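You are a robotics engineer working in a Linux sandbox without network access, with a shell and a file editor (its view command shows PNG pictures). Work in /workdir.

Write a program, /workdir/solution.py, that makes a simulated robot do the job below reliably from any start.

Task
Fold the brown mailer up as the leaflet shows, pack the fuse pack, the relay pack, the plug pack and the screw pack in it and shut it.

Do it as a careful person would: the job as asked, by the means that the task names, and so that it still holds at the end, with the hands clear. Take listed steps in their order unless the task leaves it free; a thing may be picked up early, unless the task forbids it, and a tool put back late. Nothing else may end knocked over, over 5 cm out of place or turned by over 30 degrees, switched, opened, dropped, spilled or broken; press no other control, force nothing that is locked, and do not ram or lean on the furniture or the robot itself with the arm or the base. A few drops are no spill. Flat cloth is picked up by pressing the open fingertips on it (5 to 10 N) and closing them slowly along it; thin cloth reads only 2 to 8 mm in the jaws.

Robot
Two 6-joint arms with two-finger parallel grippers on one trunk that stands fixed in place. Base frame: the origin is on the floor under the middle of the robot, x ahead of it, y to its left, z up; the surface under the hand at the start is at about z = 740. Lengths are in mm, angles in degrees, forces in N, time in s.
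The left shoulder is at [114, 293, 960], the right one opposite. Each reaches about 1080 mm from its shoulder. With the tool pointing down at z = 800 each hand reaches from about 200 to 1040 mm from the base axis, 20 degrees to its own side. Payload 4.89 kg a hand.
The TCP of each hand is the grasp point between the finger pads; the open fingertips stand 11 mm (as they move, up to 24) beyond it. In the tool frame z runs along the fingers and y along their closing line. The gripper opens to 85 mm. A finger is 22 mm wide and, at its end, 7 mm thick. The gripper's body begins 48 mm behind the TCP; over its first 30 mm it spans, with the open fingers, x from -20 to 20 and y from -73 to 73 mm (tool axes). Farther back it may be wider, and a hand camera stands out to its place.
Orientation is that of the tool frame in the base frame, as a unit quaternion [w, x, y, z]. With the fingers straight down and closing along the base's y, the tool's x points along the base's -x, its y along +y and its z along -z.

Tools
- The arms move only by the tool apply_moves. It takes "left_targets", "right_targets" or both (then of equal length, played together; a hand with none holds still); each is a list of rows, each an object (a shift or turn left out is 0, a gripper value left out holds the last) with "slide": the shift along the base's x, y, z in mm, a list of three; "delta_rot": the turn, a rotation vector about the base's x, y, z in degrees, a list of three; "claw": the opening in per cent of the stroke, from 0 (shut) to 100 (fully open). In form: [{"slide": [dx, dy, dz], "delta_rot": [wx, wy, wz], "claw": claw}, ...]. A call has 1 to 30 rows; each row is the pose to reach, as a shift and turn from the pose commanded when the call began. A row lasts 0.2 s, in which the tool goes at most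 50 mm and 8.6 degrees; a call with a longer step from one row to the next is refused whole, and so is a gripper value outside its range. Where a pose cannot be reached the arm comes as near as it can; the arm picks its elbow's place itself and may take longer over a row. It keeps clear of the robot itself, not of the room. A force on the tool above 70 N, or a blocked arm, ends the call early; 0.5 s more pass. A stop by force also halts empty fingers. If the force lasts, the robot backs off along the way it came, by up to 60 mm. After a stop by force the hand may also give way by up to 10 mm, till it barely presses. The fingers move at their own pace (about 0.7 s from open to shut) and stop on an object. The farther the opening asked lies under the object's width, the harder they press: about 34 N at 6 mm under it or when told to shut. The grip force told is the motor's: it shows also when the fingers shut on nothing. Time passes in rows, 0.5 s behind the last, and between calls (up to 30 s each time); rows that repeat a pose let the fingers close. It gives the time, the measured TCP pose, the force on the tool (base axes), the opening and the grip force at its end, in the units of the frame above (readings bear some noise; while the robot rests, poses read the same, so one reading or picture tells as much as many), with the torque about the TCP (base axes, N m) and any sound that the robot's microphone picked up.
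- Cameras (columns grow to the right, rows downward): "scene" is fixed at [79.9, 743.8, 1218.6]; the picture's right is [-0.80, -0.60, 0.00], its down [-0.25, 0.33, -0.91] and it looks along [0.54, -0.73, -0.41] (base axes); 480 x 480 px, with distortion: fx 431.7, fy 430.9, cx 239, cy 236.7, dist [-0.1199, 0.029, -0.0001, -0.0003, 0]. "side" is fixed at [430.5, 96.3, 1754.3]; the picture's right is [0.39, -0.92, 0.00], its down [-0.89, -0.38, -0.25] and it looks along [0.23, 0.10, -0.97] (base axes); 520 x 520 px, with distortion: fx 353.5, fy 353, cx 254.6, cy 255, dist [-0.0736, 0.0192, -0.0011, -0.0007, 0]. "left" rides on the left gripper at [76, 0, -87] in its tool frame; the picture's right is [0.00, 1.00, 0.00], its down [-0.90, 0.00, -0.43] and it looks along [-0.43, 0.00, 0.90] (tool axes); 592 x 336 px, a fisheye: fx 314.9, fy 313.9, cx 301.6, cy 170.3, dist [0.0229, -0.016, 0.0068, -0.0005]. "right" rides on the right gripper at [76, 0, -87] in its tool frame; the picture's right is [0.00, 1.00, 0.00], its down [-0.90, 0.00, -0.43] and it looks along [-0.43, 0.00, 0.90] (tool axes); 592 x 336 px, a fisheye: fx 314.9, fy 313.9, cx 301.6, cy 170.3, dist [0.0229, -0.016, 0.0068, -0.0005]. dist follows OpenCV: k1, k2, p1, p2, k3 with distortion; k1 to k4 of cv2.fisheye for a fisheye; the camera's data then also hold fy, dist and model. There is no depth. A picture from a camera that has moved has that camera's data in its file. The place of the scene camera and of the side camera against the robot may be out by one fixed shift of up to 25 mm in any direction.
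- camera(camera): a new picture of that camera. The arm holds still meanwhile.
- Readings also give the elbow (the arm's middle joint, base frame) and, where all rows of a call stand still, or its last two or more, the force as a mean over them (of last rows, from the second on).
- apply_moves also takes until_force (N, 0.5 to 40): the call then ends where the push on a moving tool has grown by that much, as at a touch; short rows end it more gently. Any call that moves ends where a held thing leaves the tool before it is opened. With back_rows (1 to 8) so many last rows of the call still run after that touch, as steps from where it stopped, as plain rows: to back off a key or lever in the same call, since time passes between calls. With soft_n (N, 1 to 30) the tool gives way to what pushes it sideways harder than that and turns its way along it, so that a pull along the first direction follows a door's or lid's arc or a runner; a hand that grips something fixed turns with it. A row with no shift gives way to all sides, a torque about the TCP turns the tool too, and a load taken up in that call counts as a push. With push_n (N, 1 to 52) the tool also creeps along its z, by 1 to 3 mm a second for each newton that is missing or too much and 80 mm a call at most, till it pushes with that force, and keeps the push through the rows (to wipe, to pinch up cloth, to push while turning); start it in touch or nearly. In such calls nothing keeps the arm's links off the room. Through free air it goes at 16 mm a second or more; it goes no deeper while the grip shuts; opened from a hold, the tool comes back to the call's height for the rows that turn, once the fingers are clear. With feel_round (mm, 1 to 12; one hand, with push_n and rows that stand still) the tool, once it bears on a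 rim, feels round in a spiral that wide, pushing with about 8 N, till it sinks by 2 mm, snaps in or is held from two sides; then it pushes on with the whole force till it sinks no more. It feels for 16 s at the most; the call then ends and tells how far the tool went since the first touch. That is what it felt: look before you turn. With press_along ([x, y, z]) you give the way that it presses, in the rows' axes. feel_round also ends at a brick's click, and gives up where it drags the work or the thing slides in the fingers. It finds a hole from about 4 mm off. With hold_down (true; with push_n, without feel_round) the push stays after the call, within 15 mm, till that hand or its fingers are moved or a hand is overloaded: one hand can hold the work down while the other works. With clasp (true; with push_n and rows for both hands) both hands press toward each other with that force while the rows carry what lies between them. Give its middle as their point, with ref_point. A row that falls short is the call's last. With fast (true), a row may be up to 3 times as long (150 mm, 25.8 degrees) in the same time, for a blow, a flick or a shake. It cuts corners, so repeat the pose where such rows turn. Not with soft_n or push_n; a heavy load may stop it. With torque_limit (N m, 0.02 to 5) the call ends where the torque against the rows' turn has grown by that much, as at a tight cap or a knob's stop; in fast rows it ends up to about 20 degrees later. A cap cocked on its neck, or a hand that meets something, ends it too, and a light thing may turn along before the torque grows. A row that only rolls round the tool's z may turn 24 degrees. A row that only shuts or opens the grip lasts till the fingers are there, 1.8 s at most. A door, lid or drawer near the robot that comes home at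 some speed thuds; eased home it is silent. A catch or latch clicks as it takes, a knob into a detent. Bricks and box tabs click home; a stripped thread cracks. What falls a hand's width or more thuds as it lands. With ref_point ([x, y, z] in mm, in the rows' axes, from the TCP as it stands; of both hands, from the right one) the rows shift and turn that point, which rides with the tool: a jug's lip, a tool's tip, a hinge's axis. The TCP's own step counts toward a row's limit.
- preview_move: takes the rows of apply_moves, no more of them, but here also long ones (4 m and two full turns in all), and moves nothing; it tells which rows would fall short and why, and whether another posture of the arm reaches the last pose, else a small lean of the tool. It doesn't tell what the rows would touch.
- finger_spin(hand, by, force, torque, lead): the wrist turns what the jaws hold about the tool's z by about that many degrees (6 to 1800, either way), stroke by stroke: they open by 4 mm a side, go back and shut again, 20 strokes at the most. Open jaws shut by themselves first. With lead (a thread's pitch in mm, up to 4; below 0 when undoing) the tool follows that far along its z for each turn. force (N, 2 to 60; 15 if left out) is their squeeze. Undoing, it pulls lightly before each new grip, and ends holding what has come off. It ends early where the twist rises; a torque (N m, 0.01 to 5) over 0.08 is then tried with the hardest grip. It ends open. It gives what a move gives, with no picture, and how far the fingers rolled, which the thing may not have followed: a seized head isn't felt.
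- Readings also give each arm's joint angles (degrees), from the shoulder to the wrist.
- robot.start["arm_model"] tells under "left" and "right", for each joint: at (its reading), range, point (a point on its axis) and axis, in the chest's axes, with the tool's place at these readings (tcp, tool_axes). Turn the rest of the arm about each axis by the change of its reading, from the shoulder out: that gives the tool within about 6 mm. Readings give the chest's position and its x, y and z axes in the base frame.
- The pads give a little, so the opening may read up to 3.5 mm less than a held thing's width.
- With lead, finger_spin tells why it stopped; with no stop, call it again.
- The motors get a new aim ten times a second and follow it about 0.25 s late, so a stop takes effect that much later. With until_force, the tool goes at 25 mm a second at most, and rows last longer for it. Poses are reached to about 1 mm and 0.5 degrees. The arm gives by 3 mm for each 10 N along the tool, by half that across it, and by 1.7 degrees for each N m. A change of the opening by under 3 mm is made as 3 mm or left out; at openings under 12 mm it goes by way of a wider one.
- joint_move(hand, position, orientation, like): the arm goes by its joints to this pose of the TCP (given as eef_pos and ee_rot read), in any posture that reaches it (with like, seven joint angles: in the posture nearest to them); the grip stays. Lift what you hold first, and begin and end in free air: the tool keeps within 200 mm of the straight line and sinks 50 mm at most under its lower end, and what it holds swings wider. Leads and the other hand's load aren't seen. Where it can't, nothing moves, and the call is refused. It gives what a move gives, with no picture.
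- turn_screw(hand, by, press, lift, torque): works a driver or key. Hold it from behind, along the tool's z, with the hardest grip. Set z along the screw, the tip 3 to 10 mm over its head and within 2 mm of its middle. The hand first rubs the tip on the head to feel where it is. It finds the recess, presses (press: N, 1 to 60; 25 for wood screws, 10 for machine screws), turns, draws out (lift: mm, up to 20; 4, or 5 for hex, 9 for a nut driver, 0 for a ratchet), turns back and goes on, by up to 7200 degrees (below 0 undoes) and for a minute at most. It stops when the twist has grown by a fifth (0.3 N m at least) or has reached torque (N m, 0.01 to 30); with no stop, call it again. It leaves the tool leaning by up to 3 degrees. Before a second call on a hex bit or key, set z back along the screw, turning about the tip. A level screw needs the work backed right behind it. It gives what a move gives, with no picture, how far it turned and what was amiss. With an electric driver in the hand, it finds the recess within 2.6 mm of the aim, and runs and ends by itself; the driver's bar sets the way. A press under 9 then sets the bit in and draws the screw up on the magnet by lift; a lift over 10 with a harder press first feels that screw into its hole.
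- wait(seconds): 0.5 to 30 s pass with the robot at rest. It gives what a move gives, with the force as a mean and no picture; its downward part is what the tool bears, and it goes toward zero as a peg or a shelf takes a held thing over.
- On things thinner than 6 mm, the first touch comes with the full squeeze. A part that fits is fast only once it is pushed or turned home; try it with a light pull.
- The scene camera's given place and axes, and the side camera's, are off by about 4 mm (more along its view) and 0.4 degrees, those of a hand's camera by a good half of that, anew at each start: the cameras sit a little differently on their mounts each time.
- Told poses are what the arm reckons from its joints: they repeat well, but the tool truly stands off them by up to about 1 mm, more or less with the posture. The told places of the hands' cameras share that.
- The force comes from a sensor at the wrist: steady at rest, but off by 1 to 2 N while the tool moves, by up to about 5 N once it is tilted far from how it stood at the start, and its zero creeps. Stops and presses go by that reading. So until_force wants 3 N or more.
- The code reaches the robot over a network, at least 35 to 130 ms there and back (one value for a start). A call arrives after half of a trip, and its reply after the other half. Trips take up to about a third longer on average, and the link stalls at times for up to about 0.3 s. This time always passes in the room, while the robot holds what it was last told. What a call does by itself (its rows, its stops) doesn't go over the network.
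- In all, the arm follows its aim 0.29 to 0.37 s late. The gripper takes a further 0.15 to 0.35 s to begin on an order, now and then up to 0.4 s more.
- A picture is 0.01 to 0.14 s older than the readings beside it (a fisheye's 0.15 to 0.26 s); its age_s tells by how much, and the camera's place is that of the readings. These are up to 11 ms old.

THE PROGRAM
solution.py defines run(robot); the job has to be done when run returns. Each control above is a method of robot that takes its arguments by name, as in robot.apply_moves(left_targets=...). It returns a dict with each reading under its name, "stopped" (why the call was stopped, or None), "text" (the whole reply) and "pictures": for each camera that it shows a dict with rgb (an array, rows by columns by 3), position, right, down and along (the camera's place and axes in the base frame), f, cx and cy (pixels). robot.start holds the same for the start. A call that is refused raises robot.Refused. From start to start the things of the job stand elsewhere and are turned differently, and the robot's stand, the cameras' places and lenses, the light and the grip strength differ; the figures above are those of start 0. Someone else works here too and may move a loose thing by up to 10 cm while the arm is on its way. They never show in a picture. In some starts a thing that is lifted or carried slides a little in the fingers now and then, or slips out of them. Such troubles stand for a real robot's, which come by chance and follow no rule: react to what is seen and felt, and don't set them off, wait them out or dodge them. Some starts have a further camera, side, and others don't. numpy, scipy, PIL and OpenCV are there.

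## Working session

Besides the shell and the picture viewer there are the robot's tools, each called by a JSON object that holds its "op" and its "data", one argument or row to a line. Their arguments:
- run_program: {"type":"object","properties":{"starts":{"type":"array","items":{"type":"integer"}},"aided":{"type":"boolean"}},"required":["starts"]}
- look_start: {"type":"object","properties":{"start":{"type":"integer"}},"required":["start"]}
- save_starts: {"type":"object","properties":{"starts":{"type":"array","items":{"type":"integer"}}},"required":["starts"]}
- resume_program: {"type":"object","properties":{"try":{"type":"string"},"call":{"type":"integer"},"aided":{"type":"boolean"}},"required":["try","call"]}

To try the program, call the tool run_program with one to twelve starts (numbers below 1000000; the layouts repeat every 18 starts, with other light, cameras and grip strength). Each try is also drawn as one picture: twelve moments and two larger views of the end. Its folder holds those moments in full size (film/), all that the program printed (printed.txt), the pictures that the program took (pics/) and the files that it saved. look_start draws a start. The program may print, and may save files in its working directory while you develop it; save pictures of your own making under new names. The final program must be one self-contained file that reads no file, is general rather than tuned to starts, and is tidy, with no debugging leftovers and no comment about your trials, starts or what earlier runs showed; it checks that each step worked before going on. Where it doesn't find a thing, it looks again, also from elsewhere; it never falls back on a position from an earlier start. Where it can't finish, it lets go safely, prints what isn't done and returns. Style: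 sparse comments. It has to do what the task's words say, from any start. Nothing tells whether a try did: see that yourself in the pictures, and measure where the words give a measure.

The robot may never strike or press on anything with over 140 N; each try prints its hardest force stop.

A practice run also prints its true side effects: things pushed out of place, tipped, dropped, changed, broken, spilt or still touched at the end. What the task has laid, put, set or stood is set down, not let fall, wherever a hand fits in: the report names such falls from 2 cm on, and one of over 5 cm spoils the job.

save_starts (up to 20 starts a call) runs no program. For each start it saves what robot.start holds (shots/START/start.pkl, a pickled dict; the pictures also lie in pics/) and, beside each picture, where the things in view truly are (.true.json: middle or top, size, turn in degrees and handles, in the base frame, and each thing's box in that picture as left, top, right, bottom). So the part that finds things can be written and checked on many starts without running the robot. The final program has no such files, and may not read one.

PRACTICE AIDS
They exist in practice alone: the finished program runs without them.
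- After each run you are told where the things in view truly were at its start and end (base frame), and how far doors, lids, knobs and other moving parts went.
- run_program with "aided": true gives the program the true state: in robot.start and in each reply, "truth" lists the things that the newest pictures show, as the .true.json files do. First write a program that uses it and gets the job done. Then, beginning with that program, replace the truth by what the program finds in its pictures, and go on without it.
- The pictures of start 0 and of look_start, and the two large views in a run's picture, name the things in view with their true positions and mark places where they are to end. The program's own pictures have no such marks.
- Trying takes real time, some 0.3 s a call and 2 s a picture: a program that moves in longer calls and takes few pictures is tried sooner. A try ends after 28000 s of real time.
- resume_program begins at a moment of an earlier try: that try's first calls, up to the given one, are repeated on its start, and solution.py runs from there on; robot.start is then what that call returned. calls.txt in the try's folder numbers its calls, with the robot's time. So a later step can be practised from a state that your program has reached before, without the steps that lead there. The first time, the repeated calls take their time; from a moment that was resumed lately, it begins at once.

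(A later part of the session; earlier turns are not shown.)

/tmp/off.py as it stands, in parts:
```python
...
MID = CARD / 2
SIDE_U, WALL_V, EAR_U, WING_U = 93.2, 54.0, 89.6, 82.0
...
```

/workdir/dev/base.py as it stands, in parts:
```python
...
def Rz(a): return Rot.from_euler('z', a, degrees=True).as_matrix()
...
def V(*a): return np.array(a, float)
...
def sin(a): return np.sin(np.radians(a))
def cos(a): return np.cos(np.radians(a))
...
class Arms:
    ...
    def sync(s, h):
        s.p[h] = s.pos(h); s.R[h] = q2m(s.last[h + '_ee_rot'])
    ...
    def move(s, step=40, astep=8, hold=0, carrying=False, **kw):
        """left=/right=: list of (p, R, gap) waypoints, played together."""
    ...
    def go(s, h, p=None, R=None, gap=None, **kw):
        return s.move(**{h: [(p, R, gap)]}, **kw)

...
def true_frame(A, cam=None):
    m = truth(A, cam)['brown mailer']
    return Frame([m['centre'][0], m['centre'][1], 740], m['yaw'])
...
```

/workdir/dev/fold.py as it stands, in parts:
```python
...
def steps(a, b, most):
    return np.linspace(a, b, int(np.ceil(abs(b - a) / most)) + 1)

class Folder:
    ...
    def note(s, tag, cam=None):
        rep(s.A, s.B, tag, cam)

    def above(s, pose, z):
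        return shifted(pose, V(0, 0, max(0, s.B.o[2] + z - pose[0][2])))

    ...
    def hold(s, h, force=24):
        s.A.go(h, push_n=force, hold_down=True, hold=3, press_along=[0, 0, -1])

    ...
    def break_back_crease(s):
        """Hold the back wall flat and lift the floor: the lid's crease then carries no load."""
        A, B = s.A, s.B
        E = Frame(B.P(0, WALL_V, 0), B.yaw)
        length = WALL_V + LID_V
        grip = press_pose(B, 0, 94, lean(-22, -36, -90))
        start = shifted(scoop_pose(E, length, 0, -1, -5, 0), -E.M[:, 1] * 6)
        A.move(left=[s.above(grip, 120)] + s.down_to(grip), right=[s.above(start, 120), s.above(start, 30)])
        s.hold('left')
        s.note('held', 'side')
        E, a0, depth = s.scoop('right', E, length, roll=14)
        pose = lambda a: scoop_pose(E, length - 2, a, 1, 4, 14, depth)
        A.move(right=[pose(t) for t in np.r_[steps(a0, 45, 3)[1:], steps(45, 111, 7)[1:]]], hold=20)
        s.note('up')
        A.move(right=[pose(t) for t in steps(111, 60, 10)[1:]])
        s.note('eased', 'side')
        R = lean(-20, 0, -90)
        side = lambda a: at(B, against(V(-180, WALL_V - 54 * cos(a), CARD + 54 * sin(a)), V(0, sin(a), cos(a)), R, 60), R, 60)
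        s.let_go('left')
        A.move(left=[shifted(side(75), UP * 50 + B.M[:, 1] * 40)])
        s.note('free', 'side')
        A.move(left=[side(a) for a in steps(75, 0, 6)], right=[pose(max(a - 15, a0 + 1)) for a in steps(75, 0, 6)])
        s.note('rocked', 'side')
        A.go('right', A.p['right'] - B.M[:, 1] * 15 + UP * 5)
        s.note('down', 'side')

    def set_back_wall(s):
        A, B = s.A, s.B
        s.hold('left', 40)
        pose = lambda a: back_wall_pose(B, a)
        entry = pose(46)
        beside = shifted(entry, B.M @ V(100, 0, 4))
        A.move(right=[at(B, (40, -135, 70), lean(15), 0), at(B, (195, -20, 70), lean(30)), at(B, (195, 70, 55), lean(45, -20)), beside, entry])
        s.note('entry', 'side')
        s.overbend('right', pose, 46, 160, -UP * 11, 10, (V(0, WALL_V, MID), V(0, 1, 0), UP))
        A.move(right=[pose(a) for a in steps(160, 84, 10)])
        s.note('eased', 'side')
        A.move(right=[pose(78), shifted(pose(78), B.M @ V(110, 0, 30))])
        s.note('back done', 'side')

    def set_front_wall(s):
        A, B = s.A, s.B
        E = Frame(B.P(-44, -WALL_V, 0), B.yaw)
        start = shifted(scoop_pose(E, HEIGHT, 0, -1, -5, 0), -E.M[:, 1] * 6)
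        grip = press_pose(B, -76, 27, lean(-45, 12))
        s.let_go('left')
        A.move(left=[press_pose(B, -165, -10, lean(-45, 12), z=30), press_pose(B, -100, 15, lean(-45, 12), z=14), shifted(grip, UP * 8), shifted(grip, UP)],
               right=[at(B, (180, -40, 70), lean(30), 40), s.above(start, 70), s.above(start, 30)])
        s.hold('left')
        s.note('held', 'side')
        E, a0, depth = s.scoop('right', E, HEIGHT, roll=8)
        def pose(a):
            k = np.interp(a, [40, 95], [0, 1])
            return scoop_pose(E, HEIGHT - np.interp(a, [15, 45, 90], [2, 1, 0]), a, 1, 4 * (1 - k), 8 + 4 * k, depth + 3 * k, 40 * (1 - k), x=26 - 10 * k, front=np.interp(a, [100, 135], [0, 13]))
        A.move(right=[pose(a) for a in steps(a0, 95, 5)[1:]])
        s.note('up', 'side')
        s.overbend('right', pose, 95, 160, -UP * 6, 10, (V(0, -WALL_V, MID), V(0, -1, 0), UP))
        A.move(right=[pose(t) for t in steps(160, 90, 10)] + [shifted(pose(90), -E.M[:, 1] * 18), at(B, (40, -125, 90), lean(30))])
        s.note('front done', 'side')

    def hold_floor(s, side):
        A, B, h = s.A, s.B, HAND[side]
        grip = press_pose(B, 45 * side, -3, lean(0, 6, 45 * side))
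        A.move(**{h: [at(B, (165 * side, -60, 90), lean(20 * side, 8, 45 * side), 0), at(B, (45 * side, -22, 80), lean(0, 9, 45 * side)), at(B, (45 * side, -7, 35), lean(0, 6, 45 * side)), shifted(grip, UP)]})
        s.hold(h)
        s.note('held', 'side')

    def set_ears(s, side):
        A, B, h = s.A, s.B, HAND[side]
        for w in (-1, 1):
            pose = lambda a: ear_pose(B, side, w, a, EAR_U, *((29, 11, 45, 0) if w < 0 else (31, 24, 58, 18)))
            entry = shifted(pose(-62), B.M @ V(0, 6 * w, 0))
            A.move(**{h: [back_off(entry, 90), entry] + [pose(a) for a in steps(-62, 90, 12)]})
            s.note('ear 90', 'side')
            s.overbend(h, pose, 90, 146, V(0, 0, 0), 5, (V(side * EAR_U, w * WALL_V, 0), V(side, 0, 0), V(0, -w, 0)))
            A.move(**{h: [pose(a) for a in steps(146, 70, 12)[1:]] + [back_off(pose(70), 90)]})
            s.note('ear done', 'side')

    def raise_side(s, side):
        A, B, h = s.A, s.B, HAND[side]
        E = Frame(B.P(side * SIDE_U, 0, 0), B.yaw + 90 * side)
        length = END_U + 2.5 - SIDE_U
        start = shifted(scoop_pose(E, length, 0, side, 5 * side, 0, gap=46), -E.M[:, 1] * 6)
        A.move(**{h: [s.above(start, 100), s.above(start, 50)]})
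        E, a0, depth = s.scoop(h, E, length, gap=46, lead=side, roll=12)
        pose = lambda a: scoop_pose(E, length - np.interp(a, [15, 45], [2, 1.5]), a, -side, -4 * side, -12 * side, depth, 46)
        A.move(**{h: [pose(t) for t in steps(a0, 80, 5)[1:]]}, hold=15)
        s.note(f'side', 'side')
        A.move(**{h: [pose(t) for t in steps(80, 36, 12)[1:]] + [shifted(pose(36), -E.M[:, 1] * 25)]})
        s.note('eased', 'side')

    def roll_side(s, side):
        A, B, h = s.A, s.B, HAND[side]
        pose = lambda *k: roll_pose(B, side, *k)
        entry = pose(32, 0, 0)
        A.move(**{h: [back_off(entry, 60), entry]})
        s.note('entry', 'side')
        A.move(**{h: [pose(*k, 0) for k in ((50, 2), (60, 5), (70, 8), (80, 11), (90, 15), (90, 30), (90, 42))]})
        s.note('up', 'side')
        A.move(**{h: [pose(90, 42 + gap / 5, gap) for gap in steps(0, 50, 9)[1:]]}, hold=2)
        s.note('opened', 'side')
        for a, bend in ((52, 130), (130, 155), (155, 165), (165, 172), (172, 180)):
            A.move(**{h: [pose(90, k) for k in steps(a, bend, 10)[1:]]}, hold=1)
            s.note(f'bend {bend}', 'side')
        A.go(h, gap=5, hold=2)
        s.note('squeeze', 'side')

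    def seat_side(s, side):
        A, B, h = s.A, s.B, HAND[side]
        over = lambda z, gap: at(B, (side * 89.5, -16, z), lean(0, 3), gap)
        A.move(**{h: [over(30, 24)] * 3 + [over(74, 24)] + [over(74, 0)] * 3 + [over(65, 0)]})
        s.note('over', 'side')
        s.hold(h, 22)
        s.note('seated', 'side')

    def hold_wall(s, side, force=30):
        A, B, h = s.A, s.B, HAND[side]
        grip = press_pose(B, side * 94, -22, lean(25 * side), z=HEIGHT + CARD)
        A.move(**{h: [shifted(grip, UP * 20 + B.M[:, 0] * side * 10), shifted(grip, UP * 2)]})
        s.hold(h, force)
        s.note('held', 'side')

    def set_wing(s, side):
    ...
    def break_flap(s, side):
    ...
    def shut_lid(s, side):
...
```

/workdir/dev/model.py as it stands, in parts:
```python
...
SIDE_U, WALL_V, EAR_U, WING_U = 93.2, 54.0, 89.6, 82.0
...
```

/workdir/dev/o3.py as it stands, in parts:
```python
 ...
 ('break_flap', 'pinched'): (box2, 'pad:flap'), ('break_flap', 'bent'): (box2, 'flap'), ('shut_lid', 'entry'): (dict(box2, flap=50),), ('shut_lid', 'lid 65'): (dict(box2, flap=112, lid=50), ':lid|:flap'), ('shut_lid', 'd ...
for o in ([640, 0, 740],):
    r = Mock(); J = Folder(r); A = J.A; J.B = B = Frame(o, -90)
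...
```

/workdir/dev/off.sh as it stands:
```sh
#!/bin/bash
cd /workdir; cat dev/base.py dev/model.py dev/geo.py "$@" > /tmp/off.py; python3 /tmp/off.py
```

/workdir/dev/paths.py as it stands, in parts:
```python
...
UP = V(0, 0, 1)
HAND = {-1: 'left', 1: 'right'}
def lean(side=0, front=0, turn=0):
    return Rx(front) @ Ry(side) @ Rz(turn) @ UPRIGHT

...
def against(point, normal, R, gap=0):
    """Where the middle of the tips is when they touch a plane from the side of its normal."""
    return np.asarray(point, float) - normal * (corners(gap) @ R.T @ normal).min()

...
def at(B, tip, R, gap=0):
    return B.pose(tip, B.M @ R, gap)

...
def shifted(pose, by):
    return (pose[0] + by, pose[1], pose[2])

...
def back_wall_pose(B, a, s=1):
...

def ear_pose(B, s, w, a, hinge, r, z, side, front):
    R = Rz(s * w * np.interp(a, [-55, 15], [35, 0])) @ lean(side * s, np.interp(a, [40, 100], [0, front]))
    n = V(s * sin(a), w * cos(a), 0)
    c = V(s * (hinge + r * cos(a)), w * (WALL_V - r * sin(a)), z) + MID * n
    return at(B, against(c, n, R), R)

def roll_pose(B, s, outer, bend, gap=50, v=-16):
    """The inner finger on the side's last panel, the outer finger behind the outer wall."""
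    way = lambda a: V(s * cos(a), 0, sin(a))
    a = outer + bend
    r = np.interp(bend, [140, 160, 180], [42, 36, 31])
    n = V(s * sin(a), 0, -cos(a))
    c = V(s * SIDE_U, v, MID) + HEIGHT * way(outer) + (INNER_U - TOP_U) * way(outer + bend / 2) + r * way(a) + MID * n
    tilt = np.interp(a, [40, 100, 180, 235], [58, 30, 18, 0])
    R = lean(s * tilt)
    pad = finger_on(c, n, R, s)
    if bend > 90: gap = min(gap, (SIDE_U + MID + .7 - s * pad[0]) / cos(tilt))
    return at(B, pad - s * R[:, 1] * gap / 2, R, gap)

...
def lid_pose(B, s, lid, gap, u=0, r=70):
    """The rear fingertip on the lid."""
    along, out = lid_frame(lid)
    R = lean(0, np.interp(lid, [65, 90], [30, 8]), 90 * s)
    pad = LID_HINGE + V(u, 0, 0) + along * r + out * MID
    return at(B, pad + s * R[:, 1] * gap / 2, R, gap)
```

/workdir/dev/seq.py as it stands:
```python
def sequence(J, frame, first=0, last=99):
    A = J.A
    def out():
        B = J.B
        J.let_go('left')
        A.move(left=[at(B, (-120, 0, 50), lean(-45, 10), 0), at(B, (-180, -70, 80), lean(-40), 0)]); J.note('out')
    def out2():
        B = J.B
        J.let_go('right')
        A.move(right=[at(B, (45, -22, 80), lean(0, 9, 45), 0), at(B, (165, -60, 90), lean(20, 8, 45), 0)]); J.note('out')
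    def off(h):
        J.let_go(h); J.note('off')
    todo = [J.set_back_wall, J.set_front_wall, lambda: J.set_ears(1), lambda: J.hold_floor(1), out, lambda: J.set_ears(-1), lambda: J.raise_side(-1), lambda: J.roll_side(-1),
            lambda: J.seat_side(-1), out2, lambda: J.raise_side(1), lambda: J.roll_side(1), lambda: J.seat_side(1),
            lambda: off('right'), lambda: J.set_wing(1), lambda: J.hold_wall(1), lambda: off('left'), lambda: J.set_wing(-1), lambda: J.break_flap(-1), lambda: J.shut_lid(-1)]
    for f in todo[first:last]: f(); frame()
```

```bash
cd /workdir; python3 - <<'E'
s=open('dev/paths.py').read()
s=s.replace('''def ear_pose''','''def wall_pose(B, w, a, u, R, inside, r=45):
    """Shut fingertips on one face of the front (w = -1) or back wall when it stands at angle a."""
    n = V(0, w * sin(a), -cos(a)) * (-1 if inside else 1)
    return at(B, against(V(u, w * (WALL_V + r * cos(a)), MID + r * sin(a)) + MID * n, n, R), R)

def ear_pose''')
open('dev/paths.py','w').write(s)
s=open('dev/fold.py').read()
s=s.replace("""        s.note('back done', 'side')
""","""        s.note('back done', 'side')
        push = lambda a: wall_pose(B, 1, a, 66, lean(45, 20), True)
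        A.move(right=[shifted(push(120), B.M @ V(110, 0, 25))] + [push(a) for a in (120, 105, 98, 93, 89, 89, 110)])
        s.note('squared', 'side')
""")
s=s.replace("right=[at(B, (180, -40, 70), lean(30), 40), s.above(start, 70), s.above(start, 30)])\n        s.hold('left')","right=[at(B, (40, -60, 60), lean(25), 40), s.above(start, 60), s.above(start, 30)])\n        s.hold('left', 40)")
s=s.replace("""        A.move(right=[pose(t) for t in steps(160, 90, 10)] + [shifted(pose(90), -E.M[:, 1] * 18), at(B, (40, -125, 90), lean(30))])
""","""        push = lambda a: wall_pose(B, -1, a, 20, lean(15), True, 50)
        over = lambda pose: s.above(pose, 96)
        A.move(right=[pose(t) for t in steps(160, 80, 10)] + [over(pose(80)), over(push(112))] + [push(a) for a in (112, 100, 95, 90, 90, 100)] + [over(push(100)), at(B, (90, -110, 90), lean(30))])
""")
s=s.replace("(31, 24, 58, 18)","(30, 16, 51, 10)")
s=s.replace("""    def raise_side""","""    def square_walls(s, side):
        \"\"\"Folding the ears pushes the walls out; leaning walls would lift the ears into the side wall's way.\"\"\"
        A, B, h = s.A, s.B, HAND[side]
        back = lambda a: back_wall_pose(B, a, side)
        front = lambda a: wall_pose(B, -1, a, 66 * side, lean(45 * side, 15), False)
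        beside = lambda pose: shifted(pose, B.M @ V(110 * side, 0, 30))
        for pose in (back, front):
            A.move(**{h: [beside(pose(70))] + [pose(a) for a in (70, 80, 86, 92, 92, 70)] + [beside(pose(70))]})
            s.note('squared', 'side')

    def raise_side""")
s=s.replace("""        A.go(h, gap=5, hold=2)
        s.note('squeeze', 'side')
""","""        A.go(h, gap=5, hold=2)
        s.note('squeeze', 'side')
        A.move(**{h: [shifted(pose(90, 180), -UP * z)[:2] + (5,) for z in (2, 4, 6)]}, hold=2)
        s.note('drag', 'side')
""")
s=s.replace("A.move(**{h: [over(30, 24)] * 3 + [over(74, 24)]","A.move(**{h: [over(25, 24)] * 3 + [over(74, 24)]")
s=s.replace("""    def hold_wall(s, side, force=30):""","""    def pinch_wall(s, side):
        A, B, h = s.A, s.B, HAND[side]
        over = lambda z, gap: at(B, (side * 89.9, -16, z), lean(0, 3), gap)
        A.move(**{h: [over(76, 26)] * 2 + [over(32, 26)]})
        A.go(h, gap=0)
        s.note('pinched', 'side')

    def unpinch(s, side):
        A, B, h = s.A, s.B, HAND[side]
        A.go(h, gap=26)
        A.sync(h)
        A.go(h, A.p[h] + UP * 50)

    def hold_wall(s, side, force=40):""")
s=s.replace("side * 94, -22, lean(25 * side)","side * 94, -16, lean(25 * side)")
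open('dev/fold.py','w').write(s)
s=open('dev/seq.py').read()
i=s.index('    todo =')
s=s[:i]+'''    todo = [J.set_back_wall, J.set_front_wall, lambda: J.set_ears(1), lambda: J.hold_floor(1), out, lambda: J.set_ears(-1), lambda: J.square_walls(-1), lambda: J.raise_side(-1), lambda: J.roll_side(-1),
            lambda: J.seat_side(-1), lambda: off('left'), lambda: J.pinch_wall(-1), out2, lambda: J.raise_side(1), lambda: J.roll_side(1), lambda: J.seat_side(1),
            lambda: off('right'), lambda: J.set_wing(1), lambda: J.hold_wall(1), lambda: J.unpinch(-1), lambda: J.set_wing(-1), lambda: J.break_flap(-1), lambda: J.shut_lid(-1)]
    for f in todo[first:last]: f(); frame()
'''
open('dev/seq.py','w').write(s)
s=open('dev/o3.py').read()
s=s.replace("for o in (","""STATE.update({('set_back_wall', 'squared'): (dict(up, back=91), '(pad|back):back', 'inner'), ('square_walls', 'squared'): (up4, '(pad|back):(back|front|floor)'), ('set_front_wall', 'held'): (dict(up, back=91), '(pad|back):floor', 'inner'), ('set_front_wall', 'front done'): (dict(up2, back=91), 'pad|back:')})
for o in (""")
open('dev/o3.py','w').write(s)
E
time dev/off.sh dev/paths.py dev/fold.py dev/seq.py dev/mock.py dev/o3.py | grep -E "squared|front_wall|ear 90|pinched" | cut -c1-230; grep -n "camera" runs/027*/calls.txt | sed -n 8,16p | tr '\n' ' '
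```

```text
65s set_back_wall squared: el 107/75<118 q5 144..144/88..179 q6 70..70/43..46 q7 -88..-88/-25..4 aa 375 gg 999 low 121  r.plug:wingR=0 r.link:wingR=0 r.pad:lid=3 r.back:bearR=3 r.pad:wingR=4 r.back:lid=4 r.back:wingR=5 r.pad:bearR
71s set_front_wall held: el 107/98<119 q5 138..167/133..177 q6 44..70/46..90 q7 -88..3/4..39 aa 139 gg 45 low 110  r.plug:wingR=0 l.back:outerL=4 r.pad:front=8 l.plug:wingL=8
86s set_front_wall up: el 108/95<108 q5 167..167/136..142 q6 45..45/79..83 q7 3..3/26..26 aa 155 gg 50 low 110  
104s set_front_wall front done: el 108/94<121 q5 167..167/134..156 q6 45..45/60..85 q7 3..3/9..26 aa 159 gg 22 low 110  r.link:front=5
109s set_ears ear 90: el 108/112<144 q5 167..167/152..209 q6 45..45/45..58 q7 3..3/-4..51 aa 376 gg 173 low 90  r.pad:outerR=4 r.back:outerR=4 l.back:outerL=4
124s set_ears ear 90: el 108/46<108 q5 167..167/71..160 q6 45..45/39..52 q7 3..3/-50..-3 aa 391 gg 162 low 101  l.back:outerL=4 r.back:outerR=6 r.pad:outerR=7
148s set_ears ear 90: el 112/95<144 q5 149..209/141..141 q6 45..58/92..92 q7 -4..51/-22..-22 aa 205 gg 102 low 90  r.link:front=4 l.pad:outerL=4 l.back:outerL=4
163s set_ears ear 90: el 46/95<108 q5 71..160/141..141 q6 39..52/92..92 q7 -50..-2/-22..-22 aa 223 gg 119 low 101  r.link:front=4 l.back:outerL=6 l.pad:outerL=7
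178s square_walls squared: el 52/95<100 q5 63..121/141..141 q6 41..48/92..92 q7 -26..-18/-22..-22 aa 216 gg 87 low 90  l.pad:lid=2 l.back:lid=2 r.link:front=4 l.link:wingL=5 l.pad:wingL=7 l.link:lid=8
183s square_walls squared: el 70/95<132 q5 78..182/141..141 q6 43..47/92..92 q7 -25..5/-22..-22 aa 184 gg 61 low 133  r.link:front=4 l.back:fearL=4 l.pad:fearL=6
230s pinch_wall pinched: el 97/95<99 q5 132..137/141..141 q6 91..91/92..92 q7 19..19/-22..-22 aa 49 gg 30 low 167  
326s break_flap pinched: el 63/106<106 q5 99..125/140..140 q6 37..90/65..65 q7 -68..-19/9..9 aa 166 gg 93 low 210  r.pad:topR=5 r.pad:outerR=5
25:25 44.7 s camera 28:28 51.6 s camera 32:32 68.0 s camera 34:34 71.3 s camera 36:36 73.2 s camera 38:38 76.7 s camera 44:44 88.0 s camera 47:47 101.5 s camera 49:49 105.7 s camera 
real	0m20.292s
user	0m20.109s
sys	0m0.100s
```

```bash
cd /workdir; sed -i 's/wall_pose(B, 1, a, 66, lean(45, 20), True)/wall_pose(B, 1, a, 72, lean(58, 22), True, 42)/' dev/fold.py; sed -i 's/right=\[at(B, (40, -60, 60), lean(25), 40), s.above(start, 60)/right=[at(B, (55, -30, 50), lean(45, 20), 40), s.above(start, 60)/' dev/fold.py
cat > /tmp/o.py <<'E'
E
time dev/off.sh dev/paths.py dev/fold.py dev/seq.py dev/mock.py dev/o3.py | grep -E "back_wall sq|front_wall held" | cut -c1-330
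```

```text
65s set_back_wall squared: el 107/73<116 q5 144..144/85..181 q6 70..70/29..45 q7 -88..-88/-28..-2 aa 412 gg 999 low 78  r.back:bearR=1 r.link:wingR=1 r.pad:bearR=2 r.pad:lid=5 r.pad:wingR=6 r.back:lid=6 r.back:wingR=7
72s set_front_wall held: el 107/98<120 q5 138..167/133..183 q6 44..70/32..90 q7 -88..3/-2..39 aa 139 gg 47 low 83  l.back:outerL=4 r.pad:front=8 l.plug:wingL=8
real	0m18.716s
user	0m18.861s
sys	0m0.049s
```

```bash
cd /workdir; python3 - <<'E'
s=open('dev/fold.py').read()
s=s.replace("wall_pose(B, 1, a, 72, lean(58, 22), True, 42)","wall_pose(B, 1, a, 72, Rz(-15) @ lean(55, 15), True, 42)")
s=s.replace("A.move(right=[pose(78), shifted(pose(78), B.M @ V(110, 0, 30))])","A.move(right=[pose(78), shifted(pose(78), B.M @ V(8, 4, 28)), shifted(pose(78), B.M @ V(110, 0, 32))])")
s=s.replace("""            A.move(**{h: [beside(pose(70))] + [pose(a) for a in (70, 80, 86, 92, 92, 70)] + [beside(pose(70))]})""","""            A.move(**{h: [beside(pose(72))] + [pose(a) for a in (72, 80, 86, 92, 92, 72)] + [beside(pose(72))]})""")
open('dev/fold.py','w').write(s)
E
time dev/off.sh dev/paths.py dev/fold.py dev/seq.py dev/mock.py dev/o3.py | grep -E "back_wall (sq|back)|front_wall held" | cut -c1-330
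cat > dev/e3.py <<'E'
def run(robot):
    J = Folder(robot); A = J.A; J.B = B = true_frame(A, 'side')
    push = lambda a: wall_pose(B, 1, a, 72, Rz(-15) @ lean(55, 15), True, 42)
    A.move(right=[shifted(push(120), B.M @ V(110, 0, 25))] + [push(a) for a in (120, 105, 98, 93, 89, 89, 110)])
    J.note('squared', 'side')
    sequence(J, lambda: setattr(J, 'B', true_frame(A)), 1)
    for c in ('left', 'right'): robot.camera(camera=c)
E
dev/mk.sh dev/model.py dev/paths.py dev/fold.py dev/seq.py dev/e3.py
```

```text
61s set_back_wall back done: el 107/61<107 q5 144..144/74..82 q6 70..70/42..48 q7 -88..-88/-27..-19 aa 405 gg 999 low 107  l.pad:innerL=0 l.back:innerL=6
65s set_back_wall squared: el 107/75<122 q5 144..144/87..198 q6 70..70/36..45 q7 -88..-88/-24..24 aa 392 gg 999 low 68  r.back:lid=3 r.back:bearR=3 r.pad:bearR=4 r.pad:lid=4 r.link:wingR=5 r.pad:wingR=5 r.back:wingR=6
72s set_front_wall held: el 107/98<120 q5 138..167/133..197 q6 44..70/42..90 q7 -88..3/7..39 aa 139 gg 47 low 73  l.back:outerL=4 r.pad:front=8 l.plug:wingL=8
real	0m19.986s
user	0m19.995s
sys	0m0.060s
```

{"op": "resume_program", "data": {
  "try": "027_start3",
  "call": 36,
  "aided": true
}}

```text
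start 3: the program ran to its end; ended at 389 s after 176 calls; force stops 0; side effects: sk box lid is still touched; sk box right inner is still touched; sk box right dust is still touched; picture: runs/032_start3/film.png
truly, at the start (base frame, mm): brown mailer middle [625.0, -15.0, 741.0], turned -94.0 degrees; fuse pack middle [843.0, 255.0, 748.0], turned -179.0 degrees; brown mailer inside top [629.0, -15.0, 743.0], turned -94.0 degrees; relay pack middle [616.0, 426.0, 748.0], turned -138.0 degrees; plug pack middle [555.0, -277.0, 748.0], turned 125.0 degrees; screw pack middle [650.0, -330.0, 748.0], turned -116.0 degrees; brown mailer right inner wall middle [613.0, -203.0, 741.0], turned to 0.0 degrees (shut 90.0, open 0.0); brown mailer right wall top middle [615.0, -170.0, 741.0], turned to 0.0 degrees (shut 90.0, open 0.0); brown mailer right back ear middle [700.0, -133.0, 741.0], turned to 0.0 degrees (shut 90.0, open 0.0); brown mailer right outer wall middle [617.0, -138.0, 741.0], turned to -0.0 degrees (shut 90.0, open 0.0); brown mailer left inner wall middle [637.0, 173.0, 741.0], turned to 0.0 degrees (shut 90.0, open 0.0); brown mailer right lid wing middle [784.0, -129.0, 741.0], turned to 0.0 degrees (shut 90.0, open 0.0); brown mailer left wall top middle [635.0, 141.0, 741.0], turned to 0.0 degrees (shut 90.0, open 0.0); brown mailer right front ear middle [536.0, -123.0, 741.0], turned to -0.0 degrees (shut 90.0, open 0.0); brown mailer left outer wall middle [633.0, 108.0, 741.0], turned to -0.0 degrees (shut 90.0, open 0.0); brown mailer left front ear middle [550.0, 104.0, 741.0], turned to -0.0 degrees (shut 90.0, open 0.0)
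truly, at the end (base frame, mm): brown mailer middle [632.0, 18.0, 741.0], turned -89.0 degrees; fuse pack middle [843.0, 255.0, 748.0], turned -179.0 degrees; relay pack middle [616.0, 426.0, 748.0], turned -138.0 degrees; plug pack middle [555.0, -277.0, 748.0], turned 125.0 degrees; screw pack middle [650.0, -330.0, 748.0], turned -116.0 degrees; brown mailer right inner wall middle [634.0, -95.0, 790.0], turned to 28.5 degrees (shut 90.0, open 0.0); brown mailer right lid wing middle [636.0, -72.0, 820.0], turned to -68.1 degrees (shut 90.0, open 0.0); brown mailer tuck flap middle [582.0, 17.0, 773.0], turned to 87.2 degrees (shut 90.0, open 0.0); brown mailer front wall middle [578.0, 17.0, 771.0], turned to 90.2 degrees (shut 90.0, open 0.0); brown mailer right front ear middle [603.0, -74.0, 769.0], turned to 84.2 degrees (shut 90.0, open 0.0); brown mailer right wall top middle [634.0, -123.0, 775.0], turned to 95.4 degrees (shut 90.0, open 0.0); brown mailer right outer wall middle [634.0, -100.0, 757.0], turned to 31.0 degrees (shut 90.0, open 0.0); brown mailer lid middle [635.0, 19.0, 800.0], turned to 92.2 degrees (shut 90.0, open 0.0); brown mailer left wall top middle [630.0, 109.0, 801.0], turned to 89.2 degrees (shut 90.0, open 0.0); brown mailer left lid wing middle [633.0, 100.0, 778.0], turned to 91.9 degrees (shut 90.0, open 0.0); brown mailer left inner wall middle [630.0, 105.0, 772.0], turned to 90.1 degrees (shut 90.0, open 0.0)
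truly, parts that move: brown mailer right inner wall turns from 90 (shut) to 0 (open) degrees: 0 at the start, 0 to 78.8 on the way, 28.5 at the end; brown mailer right wall top turns from 90 (shut) to 0 (open) degrees: 0 at the start, 0 to 99.4 on the way, 95.4 at the end; brown mailer right back ear turns from 90 (shut) to 0 (open) degrees: 0 at the start, -32.8 to 143.5 on the way, 85.5 at the end; brown mailer right outer wall turns from 90 (shut) to 0 (open) degrees: -0 at the start, -0 to 90.4 on the way, 31 at the end; brown mailer left inner wall turns from 90 (shut) to 0 (open) degrees: 0 at the start, 0 to 108.2 on the way, 90.1 at the end; brown mailer right lid wing turns from 90 (shut) to 0 (open) degrees: 0 at the start, -68.2 to 2.8 on the way, -68.1 at the end; brown mailer left wall top turns from 90 (shut) to 0 (open) degrees: 0 at the start, -0.8 to 99.2 on the way, 89.2 at the end; brown mailer right front ear turns from 90 (shut) to 0 (open) degrees: -0 at the start, -71.8 to 140.1 on the way, 84.2 at the end
```

```bash
cd /workdir; dev/L | cut -c1-170
```

```text
/workdir/runs/032_start3
[3 78s] squared B=90 LBE=-42 RBE=-33 | l [-181.4    5.5    5.5] F[ 3.5 -6.3 40.9] g62 | r [71.8 27.5 35.9] F[-0.3  0.4  0.2] g0
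[7 87s] held  | box [0. 1. 1.] 0 t0 | l [-76.4  26.9   6.2] F[ 2.5 -7.9 38. ] g0 | r [ -44.7 -131.9    7.1] F[ 0.2 -0.4  0.1] g40
[9 91s] table -0.4  | box [0. 1. 1.] 0 t0 | r [ -45.1 -131.7   -0.4] F[-0.2  0.4  1.7] g40 stopped in row 3 (right hand): touch; 
[10 93s] edge 2.2 4.5  | box [0. 1. 1.] 0 t0 | r [ -44.9 -125.4   -0.4] F[ 0.4 -4.1 -0.1] g40
[11 95s] scooped F=5 | box [0. 1. 1.] 0 t0 | r [ -43.8 -124.2    2.7] F[ 1.  -4.6 -0.4] g40
[13 100s] up F=92 | box [0. 2. 1.] 1 t0 | r [-34.8 -62.9  50.7] F[-2.6 -3.3  2.5] g0
STOP 14 stopped in row 5 (right hand): the held thing left the tool; the commanded pose is now the measured one
[17 114s] got 162 F=159 LFE=-72 RFE=-72 | box [0. 3. 1.] 1 t0 | r [-34.4 -16.9  17.3] F[-0.3 -0.1  9.9] g0
[19 120s] front done F=88 LFE=-40 RFE=-40 | box [0. 3. 1.] 1 t0 | r [  89.5 -109.5   89.4] F[-0.1 -0.1  0. ] g0
[21 125s] ear 90 RFE=87 | r [ 95.3 -24.6  10.5] F[ 1.1 -0.   0.3] g0
[24 133s] got 144 RFE=140 | box [-1.  0.  1.] 0 t0 | r [ 72.9 -26.1  10.7] F[1.2 0.6 0.3] g0
[26 136s] ear done RFE=82 | box [-1.  0.  1.] 0 t0 | r [171.5 -29.9  73.9] F[-0.4  0.   0.4] g0
[28 141s] ear 90 RBE=86 | box [-1.  0.  1.] 0 t0 | l [-75.8  26.8   5.8] F[ 3.5 -2.4 39.6] g0 | r [95.4 24.2 15.7] F[1.6 1.2 0.5] g0
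[31 150s] got 147 B=89 RBE=143 | box [-1.  0.  1.] 0 t0 | r [71.6 27.9 16.1] F[ 0.5 -0.4  0.4] g0
[33 152s] ear done  | box [-1.  0.  1.] 0 t0 | r [178.2  24.1  72.4] F[-0.3  0.3  0.2] g0
[36 158s] held RBE=84 | r [44.7 -2.3  2.5] F[ 2.1 -4.1 23.2] g0
[38 162s] out  | l [-179.6  -68.6   79.7] F[ 1.6 -0.3 -1.2] g0
[40 167s] ear 90 F=90 LFE=88 | l [-95.7 -24.   10.8] F[ 0.5 -0.9 -1.2] g0
[43 175s] got 144 LFE=143 | l [-72.9 -25.6  10.6] F[ 0.7 -0.1 -0.3] g0
[45 178s] ear done F=88 LFE=84 | l [-171.8  -29.    74.1] F[ 2.5 -0.6 -0.3] g0
[47 183s] ear 90 B=92 LBE=88 | box [0. 1. 1.] 0 t0 | l [-95.4  25.2  15.7] F[ 0.8 -0.4 -0.9] g0
[50 191s] got 148 B=90 LBE=145 | box [0. 1. 1.] 0 t0 | l [-71.5  28.4  15.6] F[ 1.4 -1.2 -0.8] g0
[52 194s] ear done B=88 | box [0. 1. 1.] 0 t0 | l [-178.9   25.4   71.9] F[ 2.  -1.5 -1.7] g0
[54 198s] squared B=90 | l [-171.9   79.6   68.6] F[ 1.6 -0.6 -1.4] g0
[56 203s] squared F=92 | l [-175.4  -78.6   69.6] F[ 1.8 -0.7 -0.9] g0
[59 210s] table 0.1  | l [-236.8    2.5    0.1] F[ 0.5  0.3 -0.3] g46 stopped in row 3 (left hand): touch; 
[60 211s] edge 2.2 8.9  | l [-232.6    1.7    0.5] F[-8.4  2.2  0. ] g46
[61 214s] scooped LIW=3 LOW=2 LWT=3 | l [-231.4    0.7    6.3] F[-5.2 -0.3 -0.2] g46
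[63 220s] side F=89 LIW=8 LOW=71 LWT=9 | l [-130.2    1.   115.6] F[ 0.   0.4 -0.2] g46
[65 222s] eased LIW=1 LWT=1 | l [-232.9    1.1   66.9] F[ 1.   0.9 -0.6] g46
[67 226s] entry LOW=36 | l [-187.3  -16.1   44.5] F[ 2.1 -0.8 -0.7] g0
[69 229s] up LFE=90 LIW=13 LOW=90 LWT=26 | l [-69.8 -16.2  95.8] F[-0.8  0.4  0.4] g0
[71 231s] opened LWT=36 | l [-86.7 -15.9  81.4] F[ 0.9 -0.1  1.9] g50
[73 234s] bend 130 LBE=90 LIW=24 LWT=99 | l [-74.6 -15.8  36.7] F[0.8 0.3 2.4] g41
STOP 74 stopped in row 4 (left hand): the held thing left the tool; the commanded pose is now the measured one
[76 237s] bend 155 LIW=50 | l [-82.  -15.7  29.9] F[0.5 0.9 3.8] g26
[78 239s] bend 165 LIW=62 | l [-85.3 -16.1  28.7] F[ 1.6 -1.7  1.9] g20
[80 240s] bend 172 LIW=68 LWT=94 | box [0. 0. 1.] 0 t0
[82 242s] bend 180 LIW=93 LWT=77 | box [-1.  0.  1.] 0 t0 | l [-89.2 -15.9  30.4] F[ 6.3 -1.2  2.2] g15 | r [43.6 -1.7  2.6] F[-0.9 -2.  23.3] g0
[84 245s] squeeze B=87 F=87 LIW=108 LWT=72 | box [-1.  1.  1.] 0 t0 | l [-91.5 -15.8  31. ] F[-1.  -2.8  4.1] g9
[86 247s] drag  | box [-1.  1.  1.] 0 t0
[88 250s] over LIW=101 LWT=78 | l [-89.4 -16.   65.2] F[ 0.2 -0.1  0.5] g0
[90 252s] seated LIW=90 LWT=91 | l [-88.7 -16.2  61.5] F[ 0.9 -4.6 19.9] g0 heard: click, click
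[91 253s] off  | l [-89.7 -16.4  79.6] F[ 0.6 -0.3 -0.2] g0
[94 256s] pinched  | l [-90.3 -16.3  31.2] F[ 0.3 -1.5  2.2] g10
[96 260s] out  | box [ 1. -0.  2.] 0 t0 | r [165.5 -60.2  90.4] F[ 0.2 -0.4 -0.4] g0
[99 265s] table -0.6  | box [-1.  0.  2.] 0 t0 | r [237.4   1.6  -0.5] F[ 0.2 -0.9  0.6] g47 stopped in row 3 (right hand): touch; 
[100 267s] edge 2.2 3.0 F=88 | box [-2.  0.  2.] 0 t0 | r [229.9   0.5  -0.2] F[ 3.2 -0.2  0.1] g46
[101 270s] scooped RIW=2 ROW=3 RWT=3 | box [-2.  1.  2.] 0 t0 | r [228.4   0.7   6.2] F[ 4.3 -1.2  0. ] g46
[103 276s] side RIW=8 RWT=9 | box [-1.  1.  2.] 0 t0 | r [127.9   0.5 115.1] F[ 0.8 -0.8 -0.1] g46
[105 278s] eased RIW=1 RWT=1 | box [-1.  0.  2.] 0 t0 | r [230.   -0.1  65.9] F[ 0.5 -0.2 -0.5] g46
[107 282s] entry ROW=36 | r [186.6 -16.6  44.3] F[0.5 0.1 0.6] g0
[109 285s] up RFE=90 RIW=13 ROW=90 RWT=24 | box [0. 0. 3.] 0 t1 | r [ 70.  -16.6  96.4] F[ 3.  -0.2  0.4] g0
[111 287s] opened RWT=35 | r [ 87.3 -16.1  81.7] F[ 0.9 -0.2  1.9] g50
[113 290s] bend 130 RBE=90 RIW=23 RWT=99 | box [ 1. -0.  2.] 0 t0 | r [ 74.4 -15.8  36.9] F[-0.1 -1.1  2.5] g41
[115 291s] bend 155 RIW=54 | r [ 82.5 -16.5  29.6] F[1.1 1.  2. ] g23
[117 293s] bend 165 RIW=60 | box [ 1. -0.  2.] 0 t0 | r [ 85.1 -16.9  28.7] F[-2.2 -1.   2.5] g20
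[119 295s] bend 172 RIW=64 RWT=96 | box [ 1. -0.  2.] 0 t0
[121 297s] bend 180 RIW=76 ROW=89 RWT=89 | box [ 3.  -0.1  2. ] 0 t0 | l [-88.1 -15.8  31.4] F[ 6.6  0.9 -0.4] g10 | r [ 88.2 -16.5  30.6] F[-5.8 -0.8  1.2] g18
[123 298s] squeeze  | box [ 3.  -0.1  2. ] 0 t0
[125 300s] drag RIW=79 RWT=86 | box [2. 1. 1.] 0 t0
[127 304s] over RBE=85 RFE=85 RIW=52 ROW=49 RWT=64 | box [-2. -1.  2.] 0 t0 | l [-91.9 -16.6  31.3] F[-0.  -0.9  1.7] g10 | r [ 89.9 -16.4  65.3] F[-0.2 -0.4  0.2] g0
[129 305s] seated RIW=54 RWT=66 | box [-2. -1.  2.] 0 t0 | r [ 89.4 -16.3  60.8] F[ 2.9 -5.1 20.5] g0
[130 306s] off RIW=46 RWT=56 | r [ 91.9 -15.5  79. ] F[ 0.2 -0.4 -0.4] g0
[132 312s] wing 90 RLW=3 | box [ -0.3 -20.    2. ] -11 t0 | l [-91.8 -17.8  31.1] F[-6.1 -7.6  1.3] g13 | r [ 89.8  17.8 115.1] F[8.3 8.9 3.2] g0
[135 324s] got 161 lid=10 RLW=0 | box [ -0.3 -17.    2. ] -9 t0 | r [ 51.8  30.9 113.3] F[5.4 6.6 2.1] g0
[137 326s] wing done  | box [ 1.9 -8.   3. ] -4 t1 | l [-89.4 -15.4  32.7] F[ 0.4 -1.1  3.1] g12 | r [139.7  16.3 138.5] F[0.  0.5 0.5] g0
[140 330s] held RIW=51 ROW=45 RWT=70 | box [-2.3  5.9  2. ] 4 t0 | r [ 93.2 -15.1  59.5] F[ 2.2 -5.6 34. ] g0
[144 338s] wing 90 LLW=85 RBE=87 RFE=87 RIW=46 ROW=43 RWT=75 | box [-2. -1.  4.] 2 t2 | l [-87.1  15.2 111.6] F[ 0.7 -0.2 -1.2] g0 | r [ 96.  -26.7  58.6] F[ 7.6 -4.  37.
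[147 350s] got 159 LLW=155 lid=-3 RFE=88 RIW=43 ROW=42 RWT=78 | box [-2.  2.  4.] 0 t2 | l [-50.3  28.6 111.8] F[ 2.  -1.2 -0.9] g0
[149 352s] wing done LLW=92 | box [-3.   2.1  4. ] 0 t1 | l [-141.    16.5  137.9] F[ 2.5 -1.4 -1.1] g0
[152 358s] pinched lid=-1 RIW=41 ROW=40 RWT=81 | box [0. 0. 3.] 0 t1 | l [-20.4  53.8 188.6] F[-0.2  0.1  1.1] g3
[154 364s] bent lid=1 RIW=38 RWT=84 tuck=76 | box [0. 1. 3.] 0 t1 | l [-20.9  29.1 172.2] F[-2.2 -0.9  1.4] g3
[158 369s] flap done F=90 ROW=38 RWT=85 tuck=42 | box [-1.  1.  3.] 0 t1 | l [-20.4   4.4 214. ] F[ 2.2  0.9 -2. ] g30 | r [ 99.3 -27.3  57. ] F[ 6.6 -1.2 38.5] g0
[160 372s] entry RIW=36 | box [0. 1. 3.] 0 t1 | l [ -9.9  51.7 187.6] F[ 0.5  0.8 -0.3] g16
[162 374s] flap 75 lid=7 RWT=87 tuck=50 | box [0. 1. 2.] 0 t0 | l [ -9.9  41.8 171.4] F[-0.3  0.2  2.8] g35
[164 377s] flap 112 RIW=34 ROW=36 RWT=89 tuck=103 | box [0. 1. 1.] 0 t0 | l [-10.2  37.8 153. ] F[ 0.5 -1.5  8.4] g35
[166 379s] lid 25 lid=33 tuck=108 | box [0. 1. 1.] -1 t0 | l [-10.5   2.1 134.7] F[-1.9 -2.8  6. ] g35
[168 381s] lid 50 lid=46 RFE=87 RLW=-12 | box [-1.  1.  1.] -1 t0 | l [ -9.9 -20.  105.8] F[1.  0.7 6.2] g39
[170 383s] lid 65 lid=66 RBE=89 RFE=85 RIW=30 RLW=-55 ROW=34 RWT=93 tuck=102 | box [-1.  1.  1.] -1 t0 | l [ -9.9 -27.1  84.6] F[ 0.3 -1.5  8.1] g40
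[172 385s] opened RLW=-57 | box [-1.  1.  1.] -1 t0 | l [-10.4 -37.9  75.9] F[-1.   5.7  5.8] g67 | r [101.3 -28.4  55.1] F[10.4 -3.2 40.5] g0
[174 389s] down lid=92 RBE=86 RIW=28 RLW=-68 ROW=31 RWT=95 tuck=87 | box [-2.  0.  1.] 0 t0 | l [-10.2 -58.9  56.1] F[0.2 1.  0.7] g66
```

```bash
cd /workdir; python3 - <<'E'
s=open('dev/paths.py').read()
s=s.replace("""    if bend > 90: gap = min(gap, (SIDE_U + MID + .7 - s * pad[0]) / cos(tilt))
""","")
s=s.replace("r = np.interp(bend, [140, 160, 180], [42, 36, 31])","r = np.interp(bend, [140, 158, 180], [43, 41, 31])")
s=s.replace("def roll_pose(B, s, outer, bend, gap=50, v=-16):","def roll_pose(B, s, outer, bend, gap=44, v=-16):")
open('dev/paths.py','w').write(s)
s=open('dev/fold.py').read()
i=s.index("        A.move(**{h: [pose(90, 42 + gap / 5"); j=s.index("    def seat_side")
s=s[:i]+'''        A.move(**{h: [pose(90, 42 + gap / 5, gap) for gap in steps(0, 44, 9)[1:]]}, hold=2)
        s.note('opened', 'side')
        A.move(**{h: [pose(90, k) for k in steps(52, 158, 10)[1:]]}, hold=1)
        s.note('bend 158', 'side')
        out = B.M[:, 0] * side
        for a, b in ((158, 169), (169, 180)):
            A.move(**{h: [shifted(pose(90, k), out * np.interp(k, [160, 180], [0, 7])) for k in steps(a, b, 3)[1:]]}, hold=1)
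            s.note(f'bend {b}', 'side')
        A.move(**{h: [shifted(pose(90, 180), out * 7 - UP * z) for z in steps(0, 10, 2.5)[1:]]}, hold=1)
        s.note('drag', 'side')

'''+s[j:]
s=s.replace("A.move(**{h: [over(25, 24)] * 3 + [over(74, 24)]","A.move(**{h: [over(22, 44)] + [over(74, 44)]")
s=s.replace("""        s.note('down', 'side')
""","""        s.note('down', 'side')
        A.move(**{h: [shifted(lid_pose(B, side, 90, 66, u, 80), UP * z) for z in (3, 8, 15, 25, 40)]}, hold=10)
        s.note('lifted', 'side')
""") if False else s
s+="""        A.move(**{h: [shifted(lid_pose(B, side, 90, 66, u, 80), UP * z) for z in (3, 8, 15, 25, 40)]}, hold=10)
        s.note('lifted', 'side')
"""
open('dev/fold.py','w').write(s)
E
cat > dev/e3.py <<'E'
def run(robot):
    J = Folder(robot); A = J.A; J.B = B = true_frame(A, 'side')
    sequence(J, lambda: setattr(J, 'B', true_frame(A)), 14)
    for c in ('left', 'right'): robot.camera(camera=c)
E
dev/mk.sh dev/model.py dev/paths.py dev/fold.py dev/seq.py dev/e3.py; grep -E " 27[678]\.. s" runs/032*/calls.txt; dev/off.sh dev/paths.py dev/fold.py dev/seq.py dev/mock.py dev/o3.py | grep -E "roll_side|seat" | cut -c1-200 | head -9
```

```text
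138 276.3 s apply_moves
139 276.4 s camera
140 278.2 s apply_moves
141 278.3 s camera
209s roll_side entry: el 105/95<113 q5 117..145/141..141 q6 34..89/92..92 q7 -75..-24/-22..-22 aa 191 gg 999 low 111  
211s roll_side up: el 103/95<113 q5 134..137/141..141 q6 39..65/92..92 q7 -15..11/-22..-22 aa 116 gg 54 low 155  r.pad:floor=1 r.link:front=4 r.back:floor=7
213s roll_side opened: el 103/95<104 q5 137..138/141..141 q6 65..66/92..92 q7 10..11/-22..-22 aa 118 gg 51 low 167  
217s roll_side bend 158: el 96/95<103 q5 133..138/141..141 q6 68..90/92..92 q7 12..19/-22..-22 aa 45 gg 18 low 167  
218s roll_side bend 169: el 97/95<98 q5 134..134/141..141 q6 90..90/92..92 q7 17..18/-22..-22 aa 54 gg 29 low 167  
220s roll_side bend 180: el 98/95<99 q5 134..134/141..141 q6 90..90/92..92 q7 16..17/-22..-22 aa 66 gg 38 low 167  
222s roll_side drag: el 99/95<99 q5 134..135/141..141 q6 90..90/92..92 q7 16..16/-22..-22 aa 74 gg 45 low 167  
224s seat_side over: el 97/95<99 q5 132..138/141..141 q6 91..91/92..92 q7 19..19/-22..-22 aa 49 gg 24 low 167  r.link:innerR=5 r.link:front=5 r.link:topR=5
225s seat_side seated: el 98/95<98 q5 133..133/141..141 q6 91..91/92..92 q7 19..19/-22..-22 aa 49 gg 32 low 167  
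```

{"op": "resume_program", "data": {
  "try": "032_start3",
  "call": 141,
  "aided": true
}}

```text
start 3: the program ran to its end; ended at 390 s after 69 calls; force stops 0; side effects: sk box right inner is still touched; sk box right dust is still touched; picture: runs/033_start3/film.png
truly, at the start (base frame, mm): brown mailer middle [625.0, -15.0, 741.0], turned -94.0 degrees; fuse pack middle [843.0, 255.0, 748.0], turned -179.0 degrees; brown mailer inside top [629.0, -15.0, 743.0], turned -94.0 degrees; relay pack middle [616.0, 426.0, 748.0], turned -138.0 degrees; plug pack middle [555.0, -277.0, 748.0], turned 125.0 degrees; screw pack middle [650.0, -330.0, 748.0], turned -116.0 degrees; brown mailer right inner wall middle [613.0, -203.0, 741.0], turned to 0.0 degrees (shut 90.0, open 0.0); brown mailer right wall top middle [615.0, -170.0, 741.0], turned to 0.0 degrees (shut 90.0, open 0.0); brown mailer right back ear middle [700.0, -133.0, 741.0], turned to 0.0 degrees (shut 90.0, open 0.0); brown mailer right outer wall middle [617.0, -138.0, 741.0], turned to -0.0 degrees (shut 90.0, open 0.0); brown mailer left inner wall middle [637.0, 173.0, 741.0], turned to 0.0 degrees (shut 90.0, open 0.0); brown mailer right lid wing middle [784.0, -129.0, 741.0], turned to 0.0 degrees (shut 90.0, open 0.0); brown mailer left wall top middle [635.0, 141.0, 741.0], turned to 0.0 degrees (shut 90.0, open 0.0); brown mailer right front ear middle [536.0, -123.0, 741.0], turned to -0.0 degrees (shut 90.0, open 0.0); brown mailer left outer wall middle [633.0, 108.0, 741.0], turned to -0.0 degrees (shut 90.0, open 0.0); brown mailer left front ear middle [550.0, 104.0, 741.0], turned to -0.0 degrees (shut 90.0, open 0.0)
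truly, at the end (base frame, mm): brown mailer middle [631.0, 19.0, 741.0], turned -88.0 degrees; fuse pack middle [843.0, 255.0, 748.0], turned -179.0 degrees; relay pack middle [616.0, 426.0, 748.0], turned -138.0 degrees; plug pack middle [555.0, -277.0, 748.0], turned 125.0 degrees; screw pack middle [650.0, -330.0, 748.0], turned -116.0 degrees; brown mailer right inner wall middle [634.0, -96.0, 788.0], turned to 26.7 degrees (shut 90.0, open 0.0); brown mailer right lid wing middle [635.0, -70.0, 821.0], turned to -72.1 degrees (shut 90.0, open 0.0); brown mailer right wall top middle [635.0, -124.0, 773.0], turned to 98.0 degrees (shut 90.0, open 0.0); brown mailer right front ear middle [603.0, -74.0, 770.0], turned to 84.8 degrees (shut 90.0, open 0.0); brown mailer right outer wall middle [635.0, -101.0, 756.0], turned to 28.9 degrees (shut 90.0, open 0.0); brown mailer tuck flap middle [580.0, 17.0, 775.0], turned to 89.9 degrees (shut 90.0, open 0.0); brown mailer lid middle [633.0, 19.0, 801.0], turned to 89.7 degrees (shut 90.0, open 0.0); brown mailer front wall middle [577.0, 17.0, 771.0], turned to 90.0 degrees (shut 90.0, open 0.0); brown mailer left wall top middle [629.0, 109.0, 801.0], turned to 89.2 degrees (shut 90.0, open 0.0); brown mailer left lid wing middle [630.0, 100.0, 779.0], turned to 91.1 degrees (shut 90.0, open 0.0); brown mailer left inner wall middle [629.0, 105.0, 772.0], turned to 90.1 degrees (shut 90.0, open 0.0)
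truly, parts that move: brown mailer right inner wall turns from 90 (shut) to 0 (open) degrees: 0 at the start, 0 to 64.6 on the way, 26.7 at the end; brown mailer right wall top turns from 90 (shut) to 0 (open) degrees: 0 at the start, 0 to 98.5 on the way, 98 at the end; brown mailer right back ear turns from 90 (shut) to 0 (open) degrees: 0 at the start, -32.8 to 143.5 on the way, 84.5 at the end; brown mailer right outer wall turns from 90 (shut) to 0 (open) degrees: -0 at the start, -0 to 90.5 on the way, 28.9 at the end; brown mailer left inner wall turns from 90 (shut) to 0 (open) degrees: 0 at the start, 0 to 108.2 on the way, 90.1 at the end; brown mailer right lid wing turns from 90 (shut) to 0 (open) degrees: 0 at the start, -78.5 to 0.8 on the way, -72.1 at the end; brown mailer left wall top turns from 90 (shut) to 0 (open) degrees: 0 at the start, -0.8 to 99.2 on the way, 89.2 at the end; brown mailer right front ear turns from 90 (shut) to 0 (open) degrees: -0 at the start, -71.8 to 140.1 on the way, 84.8 at the end
```

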